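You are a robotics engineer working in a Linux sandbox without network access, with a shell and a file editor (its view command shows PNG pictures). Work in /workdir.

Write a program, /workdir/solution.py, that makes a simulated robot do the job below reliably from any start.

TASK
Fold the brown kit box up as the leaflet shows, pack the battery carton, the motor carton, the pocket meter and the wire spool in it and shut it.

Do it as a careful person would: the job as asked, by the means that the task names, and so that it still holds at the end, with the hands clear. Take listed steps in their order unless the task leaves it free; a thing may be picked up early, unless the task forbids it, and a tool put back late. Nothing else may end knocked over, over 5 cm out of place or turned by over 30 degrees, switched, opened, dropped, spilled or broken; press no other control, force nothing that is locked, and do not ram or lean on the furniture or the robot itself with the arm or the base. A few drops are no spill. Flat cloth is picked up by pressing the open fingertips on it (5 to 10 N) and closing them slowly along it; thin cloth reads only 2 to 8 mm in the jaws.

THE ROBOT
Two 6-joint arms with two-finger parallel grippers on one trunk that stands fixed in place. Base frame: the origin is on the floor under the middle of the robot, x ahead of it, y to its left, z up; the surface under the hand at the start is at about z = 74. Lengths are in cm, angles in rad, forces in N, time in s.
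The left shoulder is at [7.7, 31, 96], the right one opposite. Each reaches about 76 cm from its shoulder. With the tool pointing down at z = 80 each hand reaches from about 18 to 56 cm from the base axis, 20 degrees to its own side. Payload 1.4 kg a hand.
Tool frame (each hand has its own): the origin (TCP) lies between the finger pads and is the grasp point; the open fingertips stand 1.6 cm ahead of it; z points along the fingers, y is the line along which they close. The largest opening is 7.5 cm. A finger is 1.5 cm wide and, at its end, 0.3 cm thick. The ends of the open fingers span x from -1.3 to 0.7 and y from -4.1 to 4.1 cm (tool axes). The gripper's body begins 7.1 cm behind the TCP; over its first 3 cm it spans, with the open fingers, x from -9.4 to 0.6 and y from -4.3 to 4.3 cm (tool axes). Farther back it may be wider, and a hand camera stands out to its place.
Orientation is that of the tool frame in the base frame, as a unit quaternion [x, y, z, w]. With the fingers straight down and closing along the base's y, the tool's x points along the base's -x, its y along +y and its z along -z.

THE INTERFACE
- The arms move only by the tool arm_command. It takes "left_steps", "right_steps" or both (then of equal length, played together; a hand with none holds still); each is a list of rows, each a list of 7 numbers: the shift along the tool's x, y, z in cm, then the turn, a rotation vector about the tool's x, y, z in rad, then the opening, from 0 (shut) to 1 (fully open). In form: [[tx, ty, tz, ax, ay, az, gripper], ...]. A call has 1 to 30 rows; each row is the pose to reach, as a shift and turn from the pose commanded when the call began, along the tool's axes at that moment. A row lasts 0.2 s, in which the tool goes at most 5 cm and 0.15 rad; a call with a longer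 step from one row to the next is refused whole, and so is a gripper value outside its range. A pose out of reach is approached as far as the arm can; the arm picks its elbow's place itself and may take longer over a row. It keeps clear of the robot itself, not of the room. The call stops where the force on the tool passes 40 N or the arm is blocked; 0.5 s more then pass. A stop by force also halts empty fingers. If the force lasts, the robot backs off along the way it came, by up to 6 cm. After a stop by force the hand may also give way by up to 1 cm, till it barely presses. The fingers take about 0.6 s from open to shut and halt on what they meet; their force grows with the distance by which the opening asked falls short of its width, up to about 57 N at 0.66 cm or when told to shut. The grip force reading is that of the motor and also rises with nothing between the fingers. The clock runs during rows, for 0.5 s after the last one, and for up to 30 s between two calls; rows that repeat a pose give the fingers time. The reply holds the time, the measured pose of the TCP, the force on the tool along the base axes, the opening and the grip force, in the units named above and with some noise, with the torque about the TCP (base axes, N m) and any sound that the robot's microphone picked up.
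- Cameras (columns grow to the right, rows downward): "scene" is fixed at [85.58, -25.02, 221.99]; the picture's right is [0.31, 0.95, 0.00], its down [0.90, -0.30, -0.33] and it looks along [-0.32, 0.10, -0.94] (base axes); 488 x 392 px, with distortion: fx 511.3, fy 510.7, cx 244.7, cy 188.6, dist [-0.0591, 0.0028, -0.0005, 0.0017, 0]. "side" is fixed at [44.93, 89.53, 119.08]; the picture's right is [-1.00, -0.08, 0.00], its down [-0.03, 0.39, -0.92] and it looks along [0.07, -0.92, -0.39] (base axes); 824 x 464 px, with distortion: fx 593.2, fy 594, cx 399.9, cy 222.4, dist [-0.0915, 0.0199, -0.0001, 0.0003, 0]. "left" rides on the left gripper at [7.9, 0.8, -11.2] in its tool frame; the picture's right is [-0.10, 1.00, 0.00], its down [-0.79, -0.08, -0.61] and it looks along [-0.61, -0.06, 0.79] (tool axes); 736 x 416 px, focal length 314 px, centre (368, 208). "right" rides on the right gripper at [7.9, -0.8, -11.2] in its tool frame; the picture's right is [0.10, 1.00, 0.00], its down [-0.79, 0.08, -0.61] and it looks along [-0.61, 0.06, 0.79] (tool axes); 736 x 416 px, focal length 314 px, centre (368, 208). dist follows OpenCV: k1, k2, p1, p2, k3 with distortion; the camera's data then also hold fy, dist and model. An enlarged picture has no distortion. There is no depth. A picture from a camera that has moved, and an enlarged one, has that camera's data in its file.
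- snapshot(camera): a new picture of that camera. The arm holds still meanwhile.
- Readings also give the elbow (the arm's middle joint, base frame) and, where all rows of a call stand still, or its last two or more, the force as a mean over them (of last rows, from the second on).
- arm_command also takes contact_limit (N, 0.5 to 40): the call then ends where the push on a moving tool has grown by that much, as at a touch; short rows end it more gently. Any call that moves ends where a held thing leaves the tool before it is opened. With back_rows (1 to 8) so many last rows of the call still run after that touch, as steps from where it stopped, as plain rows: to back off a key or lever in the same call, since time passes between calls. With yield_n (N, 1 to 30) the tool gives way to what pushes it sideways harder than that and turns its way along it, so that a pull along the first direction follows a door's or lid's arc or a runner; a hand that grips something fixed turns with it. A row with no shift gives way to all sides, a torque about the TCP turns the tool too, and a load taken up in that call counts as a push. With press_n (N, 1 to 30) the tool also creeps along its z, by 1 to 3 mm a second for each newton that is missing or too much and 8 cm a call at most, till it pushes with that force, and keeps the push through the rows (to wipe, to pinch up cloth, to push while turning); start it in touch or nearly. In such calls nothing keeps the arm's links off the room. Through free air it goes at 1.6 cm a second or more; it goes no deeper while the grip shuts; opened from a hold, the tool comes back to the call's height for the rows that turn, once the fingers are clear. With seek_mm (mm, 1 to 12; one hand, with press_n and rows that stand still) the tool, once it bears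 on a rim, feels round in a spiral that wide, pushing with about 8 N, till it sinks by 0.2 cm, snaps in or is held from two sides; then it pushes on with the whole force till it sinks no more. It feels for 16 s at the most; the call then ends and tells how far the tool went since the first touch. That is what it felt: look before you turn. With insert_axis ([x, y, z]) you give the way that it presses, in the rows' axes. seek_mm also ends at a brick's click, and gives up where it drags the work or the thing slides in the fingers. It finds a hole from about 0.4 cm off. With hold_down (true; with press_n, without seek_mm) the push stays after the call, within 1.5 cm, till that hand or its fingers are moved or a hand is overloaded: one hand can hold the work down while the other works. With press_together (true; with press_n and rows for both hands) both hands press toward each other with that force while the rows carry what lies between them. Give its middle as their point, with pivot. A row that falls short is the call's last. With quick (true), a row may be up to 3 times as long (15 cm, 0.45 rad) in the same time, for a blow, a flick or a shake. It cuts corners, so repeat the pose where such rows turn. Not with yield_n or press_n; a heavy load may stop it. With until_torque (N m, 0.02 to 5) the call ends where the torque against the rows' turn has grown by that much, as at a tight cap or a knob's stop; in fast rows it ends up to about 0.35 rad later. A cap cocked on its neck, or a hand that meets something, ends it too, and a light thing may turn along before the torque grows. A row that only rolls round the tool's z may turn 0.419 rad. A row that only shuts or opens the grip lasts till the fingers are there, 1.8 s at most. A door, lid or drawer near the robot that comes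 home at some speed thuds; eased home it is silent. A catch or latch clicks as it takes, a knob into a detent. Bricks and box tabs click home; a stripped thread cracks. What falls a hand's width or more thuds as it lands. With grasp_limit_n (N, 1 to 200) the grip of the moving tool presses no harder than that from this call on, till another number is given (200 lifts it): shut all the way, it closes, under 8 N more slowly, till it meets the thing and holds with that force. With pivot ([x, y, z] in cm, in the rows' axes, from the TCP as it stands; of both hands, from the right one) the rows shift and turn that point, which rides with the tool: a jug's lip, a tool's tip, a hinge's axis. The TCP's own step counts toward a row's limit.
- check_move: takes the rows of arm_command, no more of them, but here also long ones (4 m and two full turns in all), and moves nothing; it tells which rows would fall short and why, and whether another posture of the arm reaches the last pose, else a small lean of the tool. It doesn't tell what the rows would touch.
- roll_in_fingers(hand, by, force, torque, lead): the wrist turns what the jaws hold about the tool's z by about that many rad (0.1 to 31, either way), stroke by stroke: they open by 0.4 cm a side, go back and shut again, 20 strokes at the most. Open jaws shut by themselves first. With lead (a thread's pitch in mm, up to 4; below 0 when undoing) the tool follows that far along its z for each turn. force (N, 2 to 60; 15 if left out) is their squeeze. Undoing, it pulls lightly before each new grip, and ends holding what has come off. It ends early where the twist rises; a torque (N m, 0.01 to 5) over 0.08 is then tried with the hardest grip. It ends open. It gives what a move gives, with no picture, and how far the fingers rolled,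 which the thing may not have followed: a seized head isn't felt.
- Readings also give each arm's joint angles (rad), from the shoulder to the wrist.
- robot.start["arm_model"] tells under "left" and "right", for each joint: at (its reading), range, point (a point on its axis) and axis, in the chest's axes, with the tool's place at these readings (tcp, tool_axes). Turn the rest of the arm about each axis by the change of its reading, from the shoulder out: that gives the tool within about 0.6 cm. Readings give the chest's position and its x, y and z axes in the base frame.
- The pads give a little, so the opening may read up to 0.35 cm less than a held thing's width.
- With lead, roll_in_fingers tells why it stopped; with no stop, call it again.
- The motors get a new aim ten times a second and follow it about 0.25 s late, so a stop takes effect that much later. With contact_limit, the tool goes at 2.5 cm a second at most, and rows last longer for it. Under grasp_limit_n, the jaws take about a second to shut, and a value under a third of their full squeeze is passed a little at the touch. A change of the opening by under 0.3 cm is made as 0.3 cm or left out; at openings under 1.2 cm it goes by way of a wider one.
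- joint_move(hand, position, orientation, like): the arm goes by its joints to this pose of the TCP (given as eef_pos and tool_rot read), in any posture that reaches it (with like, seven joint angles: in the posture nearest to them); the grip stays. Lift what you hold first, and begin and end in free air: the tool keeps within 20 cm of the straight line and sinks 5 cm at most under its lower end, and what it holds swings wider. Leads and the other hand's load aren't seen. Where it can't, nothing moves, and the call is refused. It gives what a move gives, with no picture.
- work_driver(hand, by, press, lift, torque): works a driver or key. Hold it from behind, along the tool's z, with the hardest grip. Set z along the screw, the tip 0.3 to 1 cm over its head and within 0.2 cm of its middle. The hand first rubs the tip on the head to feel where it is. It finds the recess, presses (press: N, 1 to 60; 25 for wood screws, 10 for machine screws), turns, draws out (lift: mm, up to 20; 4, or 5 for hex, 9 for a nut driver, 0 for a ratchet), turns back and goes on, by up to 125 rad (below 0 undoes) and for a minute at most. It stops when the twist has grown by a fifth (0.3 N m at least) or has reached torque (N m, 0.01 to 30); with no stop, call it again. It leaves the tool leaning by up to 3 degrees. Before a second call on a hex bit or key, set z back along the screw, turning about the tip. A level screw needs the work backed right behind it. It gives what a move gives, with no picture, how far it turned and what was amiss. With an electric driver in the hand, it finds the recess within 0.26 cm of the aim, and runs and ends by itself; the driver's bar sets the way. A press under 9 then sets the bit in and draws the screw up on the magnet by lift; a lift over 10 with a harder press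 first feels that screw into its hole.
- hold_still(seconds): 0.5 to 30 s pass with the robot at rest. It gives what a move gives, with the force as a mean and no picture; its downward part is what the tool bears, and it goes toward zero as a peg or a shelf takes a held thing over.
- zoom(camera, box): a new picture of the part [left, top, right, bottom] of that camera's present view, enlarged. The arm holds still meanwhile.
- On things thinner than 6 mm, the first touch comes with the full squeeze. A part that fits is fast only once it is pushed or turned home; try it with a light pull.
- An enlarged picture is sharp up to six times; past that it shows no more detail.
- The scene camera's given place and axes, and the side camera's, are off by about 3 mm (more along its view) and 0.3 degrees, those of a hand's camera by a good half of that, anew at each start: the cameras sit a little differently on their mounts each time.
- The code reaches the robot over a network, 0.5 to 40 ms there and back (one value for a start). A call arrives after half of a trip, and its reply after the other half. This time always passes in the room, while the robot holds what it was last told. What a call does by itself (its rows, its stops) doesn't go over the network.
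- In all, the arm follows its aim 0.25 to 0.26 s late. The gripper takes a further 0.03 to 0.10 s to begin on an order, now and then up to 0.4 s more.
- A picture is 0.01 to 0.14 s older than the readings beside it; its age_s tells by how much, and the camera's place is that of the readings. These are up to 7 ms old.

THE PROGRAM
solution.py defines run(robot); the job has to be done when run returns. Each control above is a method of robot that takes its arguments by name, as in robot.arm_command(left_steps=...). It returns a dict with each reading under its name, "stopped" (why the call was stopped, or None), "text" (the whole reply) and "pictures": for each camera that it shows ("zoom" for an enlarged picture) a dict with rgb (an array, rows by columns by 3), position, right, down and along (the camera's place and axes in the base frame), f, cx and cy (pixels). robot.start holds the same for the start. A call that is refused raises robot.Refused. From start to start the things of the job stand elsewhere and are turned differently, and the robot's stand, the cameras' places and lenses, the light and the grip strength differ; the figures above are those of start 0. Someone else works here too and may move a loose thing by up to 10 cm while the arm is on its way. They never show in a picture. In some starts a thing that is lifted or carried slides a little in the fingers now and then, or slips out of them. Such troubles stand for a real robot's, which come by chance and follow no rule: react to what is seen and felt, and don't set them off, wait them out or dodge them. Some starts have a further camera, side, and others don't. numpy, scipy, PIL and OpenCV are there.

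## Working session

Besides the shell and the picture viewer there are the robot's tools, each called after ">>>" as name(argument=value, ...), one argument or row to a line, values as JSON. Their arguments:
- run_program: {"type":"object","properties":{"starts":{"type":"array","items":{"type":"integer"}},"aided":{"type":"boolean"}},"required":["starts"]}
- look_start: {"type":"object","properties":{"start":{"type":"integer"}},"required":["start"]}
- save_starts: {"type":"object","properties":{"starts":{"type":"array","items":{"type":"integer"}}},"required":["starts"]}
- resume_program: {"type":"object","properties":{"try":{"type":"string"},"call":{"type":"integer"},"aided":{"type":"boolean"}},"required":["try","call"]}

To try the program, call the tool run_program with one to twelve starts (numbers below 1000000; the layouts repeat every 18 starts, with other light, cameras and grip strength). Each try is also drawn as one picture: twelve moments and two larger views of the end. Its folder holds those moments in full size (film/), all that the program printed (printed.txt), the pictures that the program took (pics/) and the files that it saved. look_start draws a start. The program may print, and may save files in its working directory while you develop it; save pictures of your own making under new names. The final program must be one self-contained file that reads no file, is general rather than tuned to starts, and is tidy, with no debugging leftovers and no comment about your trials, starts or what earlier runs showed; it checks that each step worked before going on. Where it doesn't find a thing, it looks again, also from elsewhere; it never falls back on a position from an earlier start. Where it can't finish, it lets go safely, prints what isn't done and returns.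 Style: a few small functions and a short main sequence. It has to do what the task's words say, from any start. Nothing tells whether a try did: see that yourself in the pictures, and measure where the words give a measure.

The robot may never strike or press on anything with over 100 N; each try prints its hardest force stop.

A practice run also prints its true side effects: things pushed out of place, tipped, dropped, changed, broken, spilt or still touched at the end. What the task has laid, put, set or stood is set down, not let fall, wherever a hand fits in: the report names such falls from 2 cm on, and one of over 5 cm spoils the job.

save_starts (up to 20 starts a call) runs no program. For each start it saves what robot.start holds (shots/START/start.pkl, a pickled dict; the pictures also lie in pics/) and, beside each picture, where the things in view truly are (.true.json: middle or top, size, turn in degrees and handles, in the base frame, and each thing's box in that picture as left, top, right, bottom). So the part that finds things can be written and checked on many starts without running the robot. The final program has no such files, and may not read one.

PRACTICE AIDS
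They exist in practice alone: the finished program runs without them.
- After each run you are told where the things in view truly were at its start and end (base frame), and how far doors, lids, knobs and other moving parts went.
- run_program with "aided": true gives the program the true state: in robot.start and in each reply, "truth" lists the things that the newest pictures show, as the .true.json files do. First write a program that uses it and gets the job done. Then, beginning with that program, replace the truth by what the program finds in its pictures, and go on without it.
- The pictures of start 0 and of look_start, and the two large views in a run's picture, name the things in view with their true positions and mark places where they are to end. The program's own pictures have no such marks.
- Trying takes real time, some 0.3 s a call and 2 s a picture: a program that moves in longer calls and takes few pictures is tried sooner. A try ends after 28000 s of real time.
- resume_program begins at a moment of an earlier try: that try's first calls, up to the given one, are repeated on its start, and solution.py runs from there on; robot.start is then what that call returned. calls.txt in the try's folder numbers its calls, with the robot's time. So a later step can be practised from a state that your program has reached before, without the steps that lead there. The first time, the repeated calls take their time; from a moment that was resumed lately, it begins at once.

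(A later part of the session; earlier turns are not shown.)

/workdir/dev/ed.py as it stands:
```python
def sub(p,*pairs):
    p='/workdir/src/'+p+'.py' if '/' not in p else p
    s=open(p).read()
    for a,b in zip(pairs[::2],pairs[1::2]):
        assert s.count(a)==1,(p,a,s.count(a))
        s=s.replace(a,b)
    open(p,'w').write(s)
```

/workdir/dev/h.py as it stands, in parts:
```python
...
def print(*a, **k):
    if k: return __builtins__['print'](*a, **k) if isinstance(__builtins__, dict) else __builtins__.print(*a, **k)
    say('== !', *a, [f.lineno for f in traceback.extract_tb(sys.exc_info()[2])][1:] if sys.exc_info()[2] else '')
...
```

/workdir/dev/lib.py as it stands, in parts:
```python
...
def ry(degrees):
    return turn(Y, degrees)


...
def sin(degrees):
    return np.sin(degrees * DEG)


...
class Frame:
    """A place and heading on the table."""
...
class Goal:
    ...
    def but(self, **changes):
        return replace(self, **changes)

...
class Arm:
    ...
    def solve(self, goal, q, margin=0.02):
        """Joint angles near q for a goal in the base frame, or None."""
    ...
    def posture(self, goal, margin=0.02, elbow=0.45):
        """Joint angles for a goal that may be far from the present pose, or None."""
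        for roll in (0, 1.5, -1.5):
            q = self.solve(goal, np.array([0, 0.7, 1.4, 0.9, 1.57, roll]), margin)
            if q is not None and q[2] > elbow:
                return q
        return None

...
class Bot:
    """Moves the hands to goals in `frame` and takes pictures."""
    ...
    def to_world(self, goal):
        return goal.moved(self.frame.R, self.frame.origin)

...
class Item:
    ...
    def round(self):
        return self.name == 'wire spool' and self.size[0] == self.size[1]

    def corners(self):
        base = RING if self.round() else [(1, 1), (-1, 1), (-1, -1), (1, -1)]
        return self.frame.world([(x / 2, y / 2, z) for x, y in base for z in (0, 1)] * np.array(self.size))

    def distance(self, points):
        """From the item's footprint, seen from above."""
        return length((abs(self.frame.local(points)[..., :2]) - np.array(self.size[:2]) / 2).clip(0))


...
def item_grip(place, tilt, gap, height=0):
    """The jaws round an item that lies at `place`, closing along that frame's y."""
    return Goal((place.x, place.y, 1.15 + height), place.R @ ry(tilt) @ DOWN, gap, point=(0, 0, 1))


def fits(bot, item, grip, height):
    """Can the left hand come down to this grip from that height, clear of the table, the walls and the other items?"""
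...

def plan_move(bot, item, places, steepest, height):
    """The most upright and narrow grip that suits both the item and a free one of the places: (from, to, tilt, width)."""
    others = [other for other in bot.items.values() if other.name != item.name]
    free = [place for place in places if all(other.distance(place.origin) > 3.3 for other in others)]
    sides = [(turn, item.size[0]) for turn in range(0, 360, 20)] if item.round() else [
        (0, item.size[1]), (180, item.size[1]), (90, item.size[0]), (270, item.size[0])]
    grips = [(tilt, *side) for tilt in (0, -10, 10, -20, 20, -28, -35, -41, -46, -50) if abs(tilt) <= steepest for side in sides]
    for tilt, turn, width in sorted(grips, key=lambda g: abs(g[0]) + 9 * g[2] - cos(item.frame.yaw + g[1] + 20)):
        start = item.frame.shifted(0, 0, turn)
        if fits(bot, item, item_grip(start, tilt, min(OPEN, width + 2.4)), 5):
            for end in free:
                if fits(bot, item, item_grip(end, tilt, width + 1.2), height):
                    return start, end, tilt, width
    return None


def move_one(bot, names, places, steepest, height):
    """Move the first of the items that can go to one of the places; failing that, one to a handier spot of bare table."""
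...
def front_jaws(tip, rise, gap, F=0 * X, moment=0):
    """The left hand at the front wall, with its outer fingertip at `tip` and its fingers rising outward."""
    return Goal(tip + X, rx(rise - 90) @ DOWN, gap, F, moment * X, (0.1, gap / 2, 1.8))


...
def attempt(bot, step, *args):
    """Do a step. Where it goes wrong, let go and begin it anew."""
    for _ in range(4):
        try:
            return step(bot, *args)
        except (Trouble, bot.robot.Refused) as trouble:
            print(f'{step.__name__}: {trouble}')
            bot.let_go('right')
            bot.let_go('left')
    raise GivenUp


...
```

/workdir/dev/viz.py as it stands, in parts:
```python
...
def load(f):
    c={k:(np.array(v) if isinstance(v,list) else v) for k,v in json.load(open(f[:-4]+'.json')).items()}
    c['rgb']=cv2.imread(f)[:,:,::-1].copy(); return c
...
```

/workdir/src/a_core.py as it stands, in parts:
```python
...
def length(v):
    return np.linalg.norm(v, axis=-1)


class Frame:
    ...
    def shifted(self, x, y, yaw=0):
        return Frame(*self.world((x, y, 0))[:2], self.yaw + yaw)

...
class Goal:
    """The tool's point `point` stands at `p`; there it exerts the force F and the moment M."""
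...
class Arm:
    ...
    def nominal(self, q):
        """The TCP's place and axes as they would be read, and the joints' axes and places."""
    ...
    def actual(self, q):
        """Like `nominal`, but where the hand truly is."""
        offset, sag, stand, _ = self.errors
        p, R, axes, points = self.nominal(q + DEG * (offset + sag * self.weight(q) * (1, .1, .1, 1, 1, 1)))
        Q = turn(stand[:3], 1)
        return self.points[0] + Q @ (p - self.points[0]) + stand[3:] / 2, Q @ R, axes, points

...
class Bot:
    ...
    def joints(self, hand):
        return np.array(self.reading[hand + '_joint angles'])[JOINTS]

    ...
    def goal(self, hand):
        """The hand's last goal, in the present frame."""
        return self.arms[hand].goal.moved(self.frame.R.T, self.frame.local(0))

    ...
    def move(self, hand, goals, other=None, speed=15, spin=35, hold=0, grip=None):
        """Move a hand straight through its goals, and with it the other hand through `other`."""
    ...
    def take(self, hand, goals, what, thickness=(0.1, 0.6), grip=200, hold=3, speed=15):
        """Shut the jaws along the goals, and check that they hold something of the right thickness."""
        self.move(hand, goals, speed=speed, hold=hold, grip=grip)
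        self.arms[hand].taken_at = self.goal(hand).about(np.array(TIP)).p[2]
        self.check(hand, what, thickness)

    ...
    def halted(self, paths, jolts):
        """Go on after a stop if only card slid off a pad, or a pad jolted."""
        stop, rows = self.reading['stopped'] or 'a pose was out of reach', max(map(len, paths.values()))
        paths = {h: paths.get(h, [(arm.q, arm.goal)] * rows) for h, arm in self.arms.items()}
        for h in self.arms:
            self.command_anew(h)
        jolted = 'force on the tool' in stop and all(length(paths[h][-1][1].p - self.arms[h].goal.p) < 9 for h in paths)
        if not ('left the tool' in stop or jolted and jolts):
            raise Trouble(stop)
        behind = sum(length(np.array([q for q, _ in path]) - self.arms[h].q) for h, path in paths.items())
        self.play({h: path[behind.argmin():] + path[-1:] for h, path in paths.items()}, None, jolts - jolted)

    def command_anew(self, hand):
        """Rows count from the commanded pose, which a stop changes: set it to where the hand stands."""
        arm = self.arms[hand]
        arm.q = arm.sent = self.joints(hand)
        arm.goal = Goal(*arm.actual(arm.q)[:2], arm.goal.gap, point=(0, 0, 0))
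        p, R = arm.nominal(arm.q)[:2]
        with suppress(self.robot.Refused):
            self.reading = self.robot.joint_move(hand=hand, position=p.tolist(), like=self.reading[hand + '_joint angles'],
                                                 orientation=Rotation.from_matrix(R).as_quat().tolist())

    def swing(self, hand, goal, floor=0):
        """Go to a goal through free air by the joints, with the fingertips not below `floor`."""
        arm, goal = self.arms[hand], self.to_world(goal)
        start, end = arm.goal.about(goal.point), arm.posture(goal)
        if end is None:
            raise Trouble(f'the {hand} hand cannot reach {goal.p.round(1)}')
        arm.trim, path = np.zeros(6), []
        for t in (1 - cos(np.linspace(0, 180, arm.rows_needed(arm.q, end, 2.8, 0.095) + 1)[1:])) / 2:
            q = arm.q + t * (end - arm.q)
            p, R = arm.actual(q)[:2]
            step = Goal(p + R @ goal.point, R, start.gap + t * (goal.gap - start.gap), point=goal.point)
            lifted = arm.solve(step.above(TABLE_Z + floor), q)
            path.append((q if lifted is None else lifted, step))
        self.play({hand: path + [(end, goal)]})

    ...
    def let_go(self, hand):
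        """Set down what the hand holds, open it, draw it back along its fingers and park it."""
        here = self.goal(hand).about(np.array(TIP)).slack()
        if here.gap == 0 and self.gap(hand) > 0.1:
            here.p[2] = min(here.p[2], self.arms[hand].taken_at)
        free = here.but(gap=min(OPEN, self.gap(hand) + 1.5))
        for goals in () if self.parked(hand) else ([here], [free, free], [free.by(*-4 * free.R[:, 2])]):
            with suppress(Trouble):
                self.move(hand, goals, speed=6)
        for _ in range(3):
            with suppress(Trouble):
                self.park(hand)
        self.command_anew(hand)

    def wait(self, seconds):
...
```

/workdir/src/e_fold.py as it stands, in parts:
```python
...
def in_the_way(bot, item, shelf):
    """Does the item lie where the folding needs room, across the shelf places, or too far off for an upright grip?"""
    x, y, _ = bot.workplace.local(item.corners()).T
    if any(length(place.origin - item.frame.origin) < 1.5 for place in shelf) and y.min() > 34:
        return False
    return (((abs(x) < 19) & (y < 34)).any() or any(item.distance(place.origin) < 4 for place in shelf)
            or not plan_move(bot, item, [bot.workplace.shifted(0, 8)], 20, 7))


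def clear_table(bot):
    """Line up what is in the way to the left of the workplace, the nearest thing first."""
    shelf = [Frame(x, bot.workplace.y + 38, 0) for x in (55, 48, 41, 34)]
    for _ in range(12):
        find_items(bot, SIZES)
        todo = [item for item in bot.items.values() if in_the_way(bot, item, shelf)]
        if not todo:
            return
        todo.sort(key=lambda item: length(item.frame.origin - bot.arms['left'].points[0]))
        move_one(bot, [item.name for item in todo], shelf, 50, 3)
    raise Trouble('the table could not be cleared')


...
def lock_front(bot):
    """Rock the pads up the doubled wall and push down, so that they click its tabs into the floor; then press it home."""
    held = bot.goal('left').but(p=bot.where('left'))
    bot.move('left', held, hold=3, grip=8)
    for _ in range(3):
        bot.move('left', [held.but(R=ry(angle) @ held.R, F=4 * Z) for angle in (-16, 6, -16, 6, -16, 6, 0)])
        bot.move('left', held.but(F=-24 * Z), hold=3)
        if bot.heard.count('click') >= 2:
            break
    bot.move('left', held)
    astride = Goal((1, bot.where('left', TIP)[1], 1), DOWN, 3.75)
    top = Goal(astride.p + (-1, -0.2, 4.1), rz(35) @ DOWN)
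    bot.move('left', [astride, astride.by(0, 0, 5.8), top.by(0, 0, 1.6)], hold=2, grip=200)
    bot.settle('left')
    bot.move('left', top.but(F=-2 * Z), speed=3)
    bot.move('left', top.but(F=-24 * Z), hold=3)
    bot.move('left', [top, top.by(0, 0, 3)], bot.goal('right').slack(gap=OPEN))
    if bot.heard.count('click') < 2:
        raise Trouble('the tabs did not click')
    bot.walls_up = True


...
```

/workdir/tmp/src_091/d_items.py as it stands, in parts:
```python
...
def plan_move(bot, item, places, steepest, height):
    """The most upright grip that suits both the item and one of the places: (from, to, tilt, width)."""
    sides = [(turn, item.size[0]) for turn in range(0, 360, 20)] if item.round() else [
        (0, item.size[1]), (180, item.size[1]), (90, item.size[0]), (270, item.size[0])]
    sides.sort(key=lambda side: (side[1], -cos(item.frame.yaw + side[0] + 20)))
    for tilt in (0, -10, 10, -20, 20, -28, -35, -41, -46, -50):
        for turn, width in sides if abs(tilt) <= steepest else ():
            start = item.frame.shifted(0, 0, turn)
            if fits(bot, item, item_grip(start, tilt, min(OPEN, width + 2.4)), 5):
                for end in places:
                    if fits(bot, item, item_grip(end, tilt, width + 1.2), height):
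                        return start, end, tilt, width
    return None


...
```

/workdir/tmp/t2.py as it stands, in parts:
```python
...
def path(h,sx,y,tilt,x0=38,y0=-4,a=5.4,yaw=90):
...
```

View /workdir/runs/104_start58/film.png

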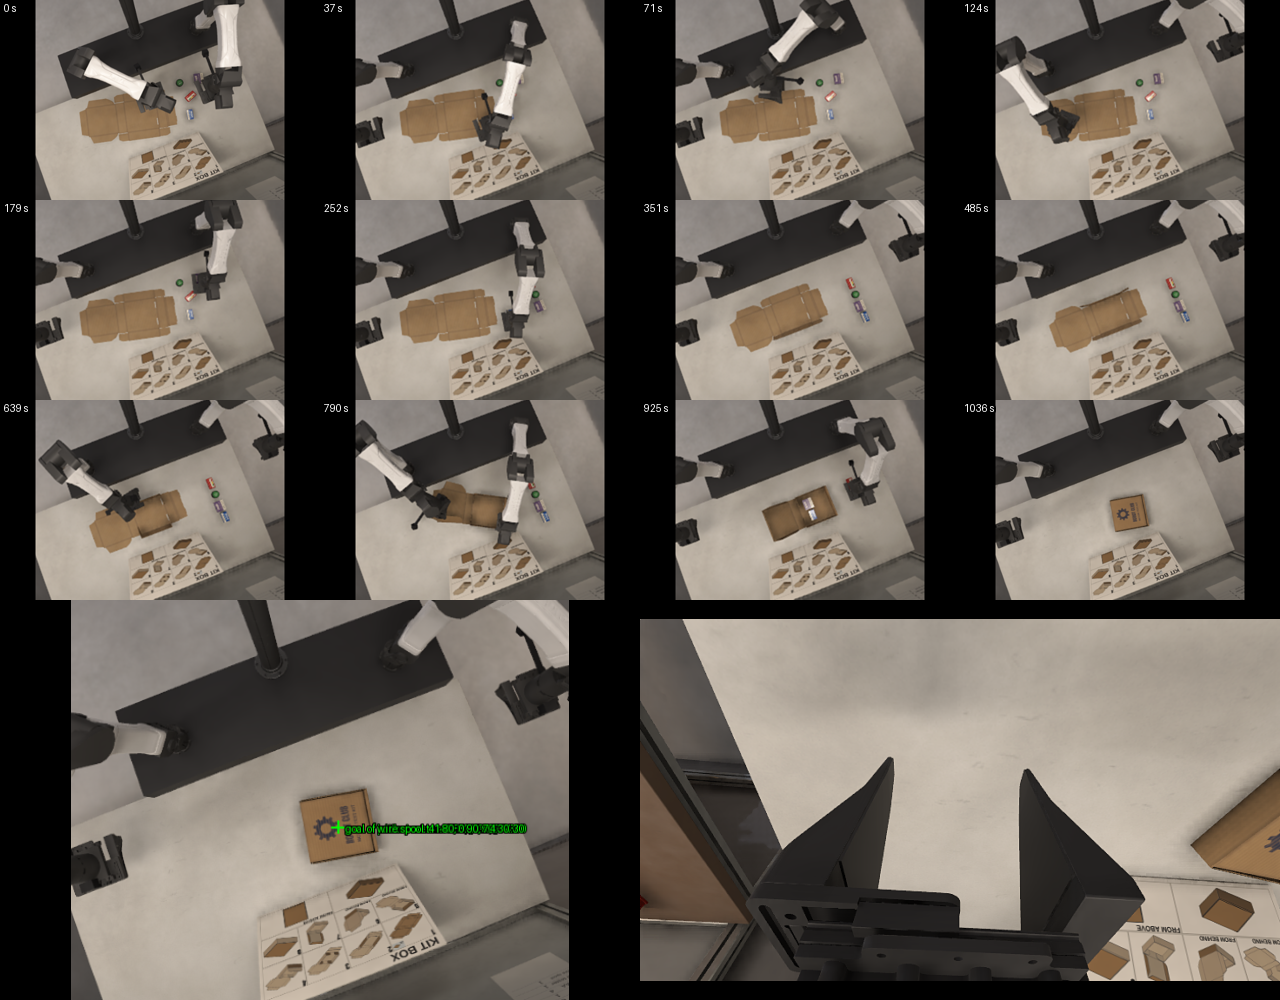

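```bash
cd /workdir; cp -r src dev/src_104; ./S 104_start59 clear_table 1 200 130 | grep -E "==|go:" | grep "@" | head -24; ./S 104_start61 fold_front 1 60 200 | sed -n '12,48p'
```

```text
#118 go:926  batt@39.9,17.7,3.5 y-115 t1 |l g5.18 39.5,17.6,3.6 e-0.3,0.1,-0.5 F-6,0,-0
#119 go:926  batt@34.4,29.9,3.3 y-179 t1 |l g5.18 33.8,30,3.8 e-0.2,0,-0.3 F6,-2,-2
#120 go:926  batt@34.6,29.9,0.9 y-179 t1 |l g5.18 34.0,29.9,1.2 e0,-0.1,0.1 F1,0,6
#133 go:926  pock@46.2,30.1,3.7 y-151 t1 |l g3.36 45.6,29.9,3.8 e-0.2,-0.3,-0.3 F1,2,-2
#134 go:926  pock@48.6,30,4.0 y-179 t1 |l g3.36 48.1,29.9,4.1 e0.1,-0.1,0 F7,0,-2
#135 go:926  pock@48.7,30,1.0 y-179 t0 |l g3.36 48.0,29.9,1.0 e0,-0.1,-0.1 F-2,0,2
#148 go:926  moto@49.2,17.4,3.9 y-68 t1 |l g3.15 49.1,17.6,3.8 e0,-0.1,-0.3 F-7,3,-0
#149 go:926  moto@41.3,29.7,4.0 |l g3.15 41.0,29.8,3.9 e0,-0.2,-0.3 F3,1,-2
#150 go:926  moto@41.5,29.8,1.1 y0 t1 |l g3.15 41.1,29.8,1.0 e0.1,-0.2,-0.2 F-5,-1,2
#163 go:926  wire@56.8,21.8,3.4 y13 t0 |l g4.09 56.6,21.9,3.7 e-0.1,0,-0.4 F7,-2,-2
#164 go:926  wire@44.0,18.9,3.5 y116 t1 |l g4.09 43.8,19.0,3.9 e-0.2,0,-0.3 F6,-2,-2
#165 go:926  wire@44.2,18.9,1.1 y117 t0 |l g4.09 43.9,19.0,1.2 e-0.1,0,0.1 F-7,1,3
#179 go:926  wire@44.0,18.8,3.9 y117 t0 |l g4.09 43.8,18.9,3.9 e-0.1,0,-0.3 F-3,1,1
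#180 go:926  wire@49.1,14.0,4.0 y137 t0 |l g4.09 48.8,14.0,4.0 e-0.2,0,-0.2 F-2,2,-2
#181 go:926  wire@49.1,14.0,1.0 y137 t0 |l g4.09 48.9,14.0,1.0 e-0.1,0,-0.1 F1,-1,3
#194 go:926  wire@49.1,13.9,3.5 y140 t1 |l g4.09 48.7,14.0,3.7 e-0.1,0,-0.4 F8,-4,-3
#195 go:926  wire@44.2,19.0,3.7 y152 t1 |l g4.09 43.8,19.1,3.8 e-0.2,0.1,-0.3 F-6,2,1
#196 go:926  wire@44.4,19.0,1.1 y152 t1 |l g4.09 44.0,19.1,1.2 e0,0.1,0 F-6,0,4
#210 go:926  wire@44.2,18.9,3.8 y152 t0 |l g4.09 43.8,18.9,3.7 e-0.3,-0.1,-0.5 F-6,2,1
#211 go:926  wire@49.1,14.0,3.9 y180 t0 |l g4.09 48.8,13.9,3.8 e-0.2,-0.1,-0.4 F0,1,-0
#212 go:926  wire@49.1,13.9,1.0 y180 t0 |l g4.09 48.8,13.9,0.8 e-0.2,-0.1,-0.3 F0,0,3
#225 go:926  wire@49.1,13.8,3.8 y-180 t0 |l g4.09 48.7,13.9,3.8 e-0.1,0,-0.3 F10,-4,-3
#226 go:926  wire@44.2,18.8,3.8 y-157 t0 |l g4.09 43.9,18.8,3.9 e-0.1,-0.2,-0.3 F10,-2,-2
#227 go:926  wire@44.2,18.8,1.1 y-156 t0 |l g4.09 43.9,19.0,1.0 e-0.1,0,-0.2 F-6,1,1
#372 hold_far_sid:1199  B-0.3,-0.6,0.1 |r g7.50 3.7,-0.1,8.0 e0,-0.1,0 F-2,0,1
#373 hold_far_sid:1199  B-0.3,-0.6,0.1 |r g7.50 3.8,0.1,1.5 e0.1,0.1,0.2 F0,0,1
#374 hold_far_sid:1200  B-0.3,-0.6,0 |r g7.50 3.7,-0.3,0.4 e0,-0.3,0.1 F-1,0,12
#375 hold_far_sid:1201 LS=86 B-0.1,-0.7,0 y1 t0 |r g5.13 3.8,-0.3,0.3 e0.1,-0.3,0 F1,-1,19
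#376 roll_front_o:1227 FW=29 IW=8 WT=10 B-0.1,-0.7,0 y1 t0 |l g0.88 1.2,16.4,4.8 e0.2,-0.3,0.8 F6,3,-4 |r g5.13 3.8,-0.3,0.3 e0.1,-0.3,0 F0,-2,17
#377 roll_front_o:1227 FW=58 B-0.1,-0.7,0 y1 t0 |l g3.50 1.1,14.4,5.3 e0.1,-0.6,0.6 F6,3,-3 |r g5.13 3.8,-0.3,0.3 e0.1,-0.3,0 F-1,-2,18
#378 roll_front_o:1227 FW=86 LFE=89 RFE=89 B-0.1,-0.7,0 y1 t0 |l g4.38 1.0,10.5,5.4 e0,-0.6,0.5 F-2,1,3 |r g5.13 3.9,-0.2,0.4 e0.2,-0.2,0.1 F0,-2,19
#379 roll_front_o:1227 FW=90 IW=13 WT=22 B-0.1,-0.7,0 y1 t0 |l g4.71 1.1,8.5,4.3 e0.1,-0.8,0 F0,3,4 |r g5.13 3.8,-0.1,0.4 e0.1,-0.1,0.1 F-1,-5,20
#380 roll_front_o:1227 LFE=92 RFE=92 WT=44 B-0.1,-0.7,0 y1 t0 |l g4.71 1.1,8.7,4.0 e0.1,-0.7,-0.3 F-1,2,5 |r g5.13 3.8,-0.2,0.3 e0.1,-0.2,0 F-2,-3,18
#381 roll_front_o:1227 LFE=95 RFE=94 WT=76 B-0.1,-0.7,0 y1 t0 |l g4.43 1.1,9.0,3.3 e0.1,-0.4,-1.0 F-4,1,6 |r g5.12 3.8,-0.3,0.3 e0.1,-0.3,0 F-2,-2,18
#382 roll_front_o:1227 LFE=91 LS=90 RFE=91 RS=90 WT=98 B-0.1,-0.7,0 y1 t0 |l g4.13 1.1,9.4,3.2 e0.1,0.1,-1.1 F-2,1,5 |r g5.12 3.9,-0.3,0.3 e0.2,-0.3,0 F0,-1,19
#383 roll_front_o:1227 IW=29 B-0.1,-0.7,0 y1 t0 |l g3.83 1.1,9.4,3.1 e0.1,0.1,-0.5 F0,-1,6 |r g5.11 3.8,-0.3,0.3 e0.1,-0.3,0 F0,-1,18
#384 roll_front_o:1227 IW=39 B-0.1,-0.7,0 y1 t0 |l g3.31 1.2,9.0,2.3 e0.2,-0.3,-0.4 F-8,6,6 |r g5.11 3.8,-0.2,0.3 e0.1,-0.2,0 F0,-1,19
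#385 roll_front_o:1227 FW=88 IW=56 RFE=90 B-0.1,-0.7,0 y1 t0 |l g3.58 1.1,9.3,0.3 e0.1,-0.1,-1.7 F2,-2,7 |r g5.11 3.9,-0.2,0.3 e0.2,-0.2,0 F-1,-2,18
#386 roll_front_o:1227  B-0.1,-0.7,0 y1 t0 |l g3.83 1.1,9.5,0.2 e0.1,0.1,-0.1 F0,3,17 |r g5.11 3.9,-0.2,0.3 e0.2,-0.2,0 F-2,-3,18
#387 !!  row 4 (left hand): the held thing left the tool
#390 roll_front_o:1227 IW=84 LS=88 WT=78 B-0.1,-0.7,0 y1 t0 |l g2.30 1.1,8.7,0.3 e0.1,-0.7,-0.1 F2,0,2 |r g5.12 4.1,-0.3,0.4 e0.4,-0.3,0.1 F-2,-3,19
#390 roll_front_o:1227  B-0.1,-0.7,0 y1 t0 |l g2.30 1.1,8.7,0.3 e0.1,-0.7,-0.1 F2,0,2 |r g5.12 4.1,-0.3,0.4 e0.4,-0.3,0.1 F-2,-3,19
#391 roll_front_o:1228 IW=109 WT=71 B0,-0.7,0 y1 t0 |l g0.85 1.1,8.7,0.4 e0.1,-0.7,-0.1 F4,-2,-0
#392 lock_front:1234  B0,-0.7,0 y1 t0 |l g0.91 1.1,8.6,0.4 e0,-0.1,0 F-2,4,-0
== ! fold_front: the left hand cannot reach [41.6 -0.4 74.4] [1257, 1236, 270, 263]
#396 !! ['right hand out of reach, approached as far as the arm can: row 3 (row 3: the arm would meet the other arm; short by 2.1 cm and 0 rad)'] None
#409 slide_box:988  |r g7.50 -3.0,-4.0,6.6 e0,0,0.1 F-3,-2,-0
#410 slide_box:988 RBE=90 |r g7.50 -2.8,-4.0,1.5 e0.2,0,0.2 F-2,0,2
#411 slide_box:989 RBE=84 B-0.5,1.4,0 y1 t0 |r g7.49 -3.4,-2.2,0.4 e0.4,-0.1,0.1 F0,-4,8
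#412 slide_box:990  B-0.5,1.4,0 y1 t0 |r g7.50 -3.3,-2.3,0.5 e0.1,-0.1,0.2 F-4,-1,2
#416 get_under_fr:1182  |l g00 1.0,22.7,8.1 e0,0.1,0.1 F0,1,0
#417 get_under_fr:1182  |l g00 0.9,22.6,1.1 e-0.1,0,0 F-5,-2,3
#418 get_under_fr:1183  |r g3.15 -8.7,1.9,7.0 e0.1,-0.1,0 F1,0,0
#419 get_under_fr:1183  |r g3.15 -8.6,2.1,2.5 e0.1,0.1,0.2 F1,-1,4
#420 get_under_fr:1184 RS=88 B0.1,0,0.3 y0 t1 |r g0.23 -8.7,2.1,2.3 e0,0.1,0 F0,0,-0
#421 get_under_fr:1185  B-0.3,-0.3,2.4 y0 t1 |r g0.23 -9.1,1.8,4.6 e-0.4,-0.2,-0.5 F0,0,-2
#422 get_under_fr:1187  B-0.3,-0.3,2.4 y0 t1 |l g00 1.3,18.2,0.3 e0.3,0.6,0 F2,4,2
#423 get_under_fr:1189 WT=76 B-0.2,-0.2,0.8 y0 t1 |r g0.23 -8.9,1.9,3.0 e-0.2,-0.1,0 F0,0,1
#424 get_under_fr:1190 IW=102 |r g3.04 -8.8,1.9,3.0 e-0.1,-0.1,0 F-1,0,0
#425 hold_far_sid:1199  |r g3.04 -8.8,2.2,7.8 e0,0.1,-0.2 F1,1,-3
#426 hold_far_sid:1199  |r g7.50 3.6,0,8.2 e-0.1,0,0.2 F-1,0,0
```

```bash
cd /workdir; cat > tmp/r2.py <<'E'
import sys,pickle; sys.path.insert(0,'dev')
from lib import *
np.set_printoptions(precision=2,suppress=True)
st=pickle.load(open('runs/104_start61/stages.pkl','rb'))['start']
class R: start=st
bot=Bot(R)
for x in (35,38,39.5,41,42):
  bot.frame=Frame(x,-8,0); g=front_jaws(np.array([0,9.2,0.45]),90,1)
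  a=bot.arms['left']; q=a.posture(bot.to_world(g))
  print(x,q)
  for ang in (-22,-16,6,12):
    q2=q
    for t in np.linspace(0,1,6):
        q2=a.solve(bot.to_world(g.but(R=ry(ang*t)@g.R)),q2) if q2 is not None else None
    print('   ',ang,q2)
E
python3 tmp/r2.py; ./S 104_start66 fold_wings 14 26 190; grep -n "fold_front\b" -A1 runs/104_start61/log.txt | head -3;  ./S 104_start61 fold_front 1 12 160
```

```text
35 [0.7  0.92 1.38 0.85 1.57 0.7 ]
    -22 [0.82 0.68 1.82 0.37 1.85 0.78]
    -16 [0.79 0.73 1.71 0.5  1.77 0.77]
    6 [0.68 1.01 1.23 0.99 1.51 0.68]
    12 [0.65 1.12 1.05 1.15 1.44 0.64]
38 [0.66 1.01 1.2  0.93 1.57 0.66]
    -22 [0.77 0.74 1.71 0.41 1.83 0.73]
    -16 [0.74 0.8  1.59 0.54 1.76 0.72]
    6 [0.64 1.12 1.01 1.1  1.51 0.64]
    12 [0.62 1.26 0.76 1.3  1.45 0.61]
39.5 [0.64 1.06 1.1  0.98 1.57 0.64]
    -22 [0.75 0.78 1.65 0.43 1.83 0.71]
    -16 [0.72 0.83 1.52 0.57 1.75 0.7 ]
    6 [0.62 1.19 0.87 1.17 1.51 0.62]
    12 [0.6  1.38 0.51 1.42 1.45 0.59]
41 [0.63 1.12 0.98 1.04 1.57 0.63]
    -22 [0.72 0.81 1.58 0.45 1.82 0.69]
    -16 [0.69 0.87 1.45 0.6  1.75 0.67]
    6 [0.6  1.28 0.69 1.26 1.51 0.6 ]
    12 None
42 [0.62 1.17 0.88 1.09 1.57 0.62]
    -22 [0.71 0.83 1.54 0.47 1.82 0.67]
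    -16 [0.68 0.9  1.4  0.63 1.75 0.66]
    6 [0.59 1.36 0.52 1.35 1.51 0.59]
    12 None
#376 carry_tray:1285 BW=35 |r g2.51 24.9,-51.9,21.0 e-0.1,0.1,1.0 F0,1,0
#377 carry_tray:1290 IW=93 B-0.2,-0.1,0.2 y0 t1 |l g0.84 -0.1,8.9,1.0 e-0.1,0.1,-0.3 F5,0,-3
#378 carry_tray:1292  B-0.3,-0.3,0 |l g0.84 0,9.0,0.5 e0,0.2,-0.4 F0,-1,8
== lid (37, 7) 35 12 -1
#380 fold_wing:1364  b~35 B-0.3,-0.3,0 |r g6.99 -10.5,-22.0,13.0 e-0.1,-0.1,-0.3 F2,3,1
#381 fold_wing:1365 RLWg=18 b~36 B-0.3,-0.3,0 |r g0.65 -10.7,-21.9,12.9 e-0.3,0,-0.4 F1,-2,0
== ! fold_wing: a wing is not in the jaws [1365, 282, 286]
#395 clamp:1279  |l g3.27 -0.2,8.8,6.7 e-0.2,0,0.2 F-2,0,-0
#396 clamp:1279  |l g3.27 0,8.8,1.2 e0,0,0.3 F-3,0,3
#397 clamp:1280  B-0.1,-0.2,0.1 |l g0.87 0,8.7,1.2 e0,-0.1,0.3 F0,1,0
#398 carry_tray:1290  B-0.1,-0.2,0.1 |l g0.87 0,8.7,1.3 e0,-0.1,0 F-1,1,-0
#399 carry_tray:1292  B-0.2,-0.5,0 y-1 t0 |l g0.87 0,8.8,0.9 e0,0,0 F-3,0,11
== lid (37, 9) 37 11 -1
#401 fold_wing:1364  b~37 B-0.2,-0.5,0 y-1 t0 |r g6.95 -10.3,-21.5,13.9 e0.1,-0.1,0.3 F-1,1,4
#402 fold_wing:1365 L=8 RLWg=28 b~39 B-0.2,-0.4,0 y-1 t0 |r g0.23 -10.4,-21.5,13.6 e0,-0.1,0 F0,0,1
#403 fold_wing:1367 L=10 RLWg=90 b~37 B-0.2,-0.4,0 y-1 t0 |r g0.23 -8.6,-20.7,14.3 e-0.4,-0.2,-0.2 F-5,-2,0
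#404 fold_wing:1367 LF=-14 RLWg=150 b~37 B0,-0.4,0 |r g0.23 -6.2,-21.9,13.6 e-0.2,-0.4,0 F-4,0,0
#405 fold_wing:1368 wait  b~36 B0,-0.4,0.1
#406 fold_wing:1369 LF=-1 RLWg=95 b~36 B-0.1,-0.3,0 |r g0.23 -8.0,-20.9,14.3 e0,-0.4,-0.2 F4,0,2
#407 fold_wing:1371 RLWg=86 b~36 B-0.1,-0.3,0 |r g2.51 -8.2,-20.6,14.3 e0,0,-0.2 F1,1,0
#408 fold_wing:1372  b~36 B-0.1,-0.3,0 |r g2.51 -8.2,-23.3,19.1 e-0.1,-0.1,-0.2 F2,3,-0
== fold_flap call 408 t=846
#409 carry_tray:1285  B-0.1,-0.3,0 |r g2.51 25.1,-51.8,20.1 e0.1,0.2,0.1 F0,0,-0
#410 carry_tray:1290  B-0.1,-0.3,0.1 |l g0.87 0,8.8,1.2 e0,0,-0.1 F-7,0,1
#411 carry_tray:1292  |l g0.87 0.2,9.2,1.1 e0.2,0.4,0.2 F1,-1,10
== lid (37, 9) 36 10 -1
292:== fold_front call 356 t=685
293-#357 keep_at.look:979  |l g0.00 35.1,2.4,8.7 e0.0,0.1,-0.3 F-3,1,-1
--
== fold_front call 356 t=685
#362 get_under_fr:1182  |l g00 1.1,22.7,8.0 e0.1,0.1,0 F-1,0,0
#363 get_under_fr:1182  |l g00 1.1,22.7,1.2 e0.1,0.1,0.1 F4,2,-2
#364 get_under_fr:1183  |r g2.96 -8.6,1.9,7.2 e0.2,-0.1,0.2 F1,-1,2
#365 get_under_fr:1183  |r g2.96 -8.6,1.9,2.4 e0.1,-0.1,0.1 F1,0,3
#366 get_under_fr:1184  |r g0.23 -8.7,1.9,2.3 e0,-0.1,0 F1,1,1
#367 get_under_fr:1185 RS=81 B-0.2,-0.2,1.3 y0 t7 |r g0.23 -8.9,1.8,4.6 e-0.2,-0.2,-0.5 F1,1,-2
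#368 get_under_fr:1187  B-0.2,-0.2,1.3 y0 t7 |l g00 1.3,18.3,0.2 e0.3,0.7,-0.1 F-4,2,4
#369 get_under_fr:1189 FW=3 RS=86 B-0.2,-0.2,0.4 y0 t2 |r g0.23 -9.0,1.8,2.9 e-0.2,-0.2,-0.1 F-1,0,0
#370 get_under_fr:1190  B-0.2,-0.3,0.1 |r g3.04 -8.9,1.9,3.0 e-0.1,-0.1,0 F-1,0,1
#371 hold_far_sid:1199  B-0.2,-0.6,0.1 |r g3.04 -8.8,2.0,7.7 e0,0,-0.3 F-2,-1,-2
#372 hold_far_sid:1199  B-0.3,-0.6,0.1 |r g7.50 3.7,-0.1,8.0 e0,-0.1,0 F-2,0,1
```

```bash
cd /workdir; python3 - <<'E'
import sys; sys.path.insert(0,'dev')
from ed import sub
s=open('src/a_core.py').read()
a=s.index('    def command_anew'); b=s.index('    def swing')
s=s[:a]+'''    def command_anew(self):
        """Rows count from the commanded poses, which a stop changes: set them to where the hands stand."""
        for _ in range(3):
            stopped = False
            for hand, arm in self.arms.items():
                arm.q = arm.sent = self.joints(hand)
                arm.goal = Goal(*arm.actual(arm.q)[:2], arm.goal.gap, point=(0, 0, 0))
                p, R = arm.nominal(arm.q)[:2]
                with suppress(self.robot.Refused):
                    self.reading = self.robot.joint_move(hand=hand, position=p.tolist(),
                                                         orientation=Rotation.from_matrix(R).as_quat().tolist(),
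                                                         like=self.reading[hand + '_joint angles'])
                    stopped = stopped or self.reading['stopped']
            if not stopped:
                return

'''+s[b:]
open('src/a_core.py','w').write(s)
sub('a_core','''        for h in self.arms:
            self.command_anew(h)
''','''        self.command_anew()
''','''        self.command_anew(hand)
''','',
'''        self.move(hand, goals, speed=speed, hold=hold, grip=grip)
''','''        if self.move(hand, goals, speed=speed, hold=hold, grip=grip) > thickness[1]:
            self.move(hand, self.goal(hand), hold=4)
''')
sub('g_main',"            bot.let_go('left')\n","            bot.let_go('left')\n            bot.command_anew()\n")
sub('e_fold',"(-16, 6, -16, 6, -16, 6, 0)","(-20, 2, -20, 2, -20, 2, 0)",
"length(place.origin - item.frame.origin) < 1.5 for place in shelf) and","length(place.origin - item.frame.origin) < 2.2 for place in shelf) and",
"        move_one(bot, [item.name for item in todo], shelf, 50, 3)","        move_one(bot, [item.name for item in todo], [place.shifted(x, 0) for x in (0, 1, -1) for place in shelf], 50, 3)")
sub('d_items','''    others = [other for other in bot.items.values() if other.name != item.name]
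    free = [place for place in places if all(other.distance(place.origin) > 3.3 for other in others)]
    sides''','''    sides''',
'''            for end in free:
                if fits(bot, item, item_grip(end, tilt, width + 1.2), height):
''','''            for end in places:
                if (lies_free(bot, replace(item, frame=end.shifted(0, 0, -turn)))
                        and fits(bot, item, item_grip(end, tilt, width + 1.2), height)):
''',
'''def plan_move(''','''def lies_free(bot, item):
    return all(min(*other.distance(item.corners()), *item.distance(other.corners()), other.distance(item.frame.origin)) > 0.5
               for other in bot.items.values() if other.name != item.name)


def plan_move(''')
E
grep -n "plan_move(bot, item, \[bot.workplace" -B3 -A2 src/e_fold.py; ./B final; python3 dev/dry2.py fold_front fold_front 35 39.5 41.3; ./B
```

```text
19-    if any(length(place.origin - item.frame.origin) < 2.2 for place in shelf) and y.min() > 34:
20-        return False
21-    return (((abs(x) < 19) & (y < 34)).any() or any(item.distance(place.origin) < 4 for place in shelf)
22:            or not plan_move(bot, item, [bot.workplace.shifted(0, 8)], 20, 7))
23-
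24-
35.0 roll_front_over arm1.0:1236 
39.5 roll_front_over arm1.0:1236 
41.3 roll_front_over arm1.0:1236 
```

```bash
cd /workdir; python3 - <<'E'
import sys; sys.path.insert(0,'dev')
from ed import sub
sub('e_fold',"    if any(length(place.origin - item.frame.origin) < 2.2 for place in shelf) and y.min() > 34:",
"    square = item.round() or abs(sin(2 * item.frame.yaw)) < 0.4\n    if square and y.min() > 34 and any(length(place.origin - item.frame.origin) < 1.9 for place in shelf):")
E
./B
```

```text
(no output)
```

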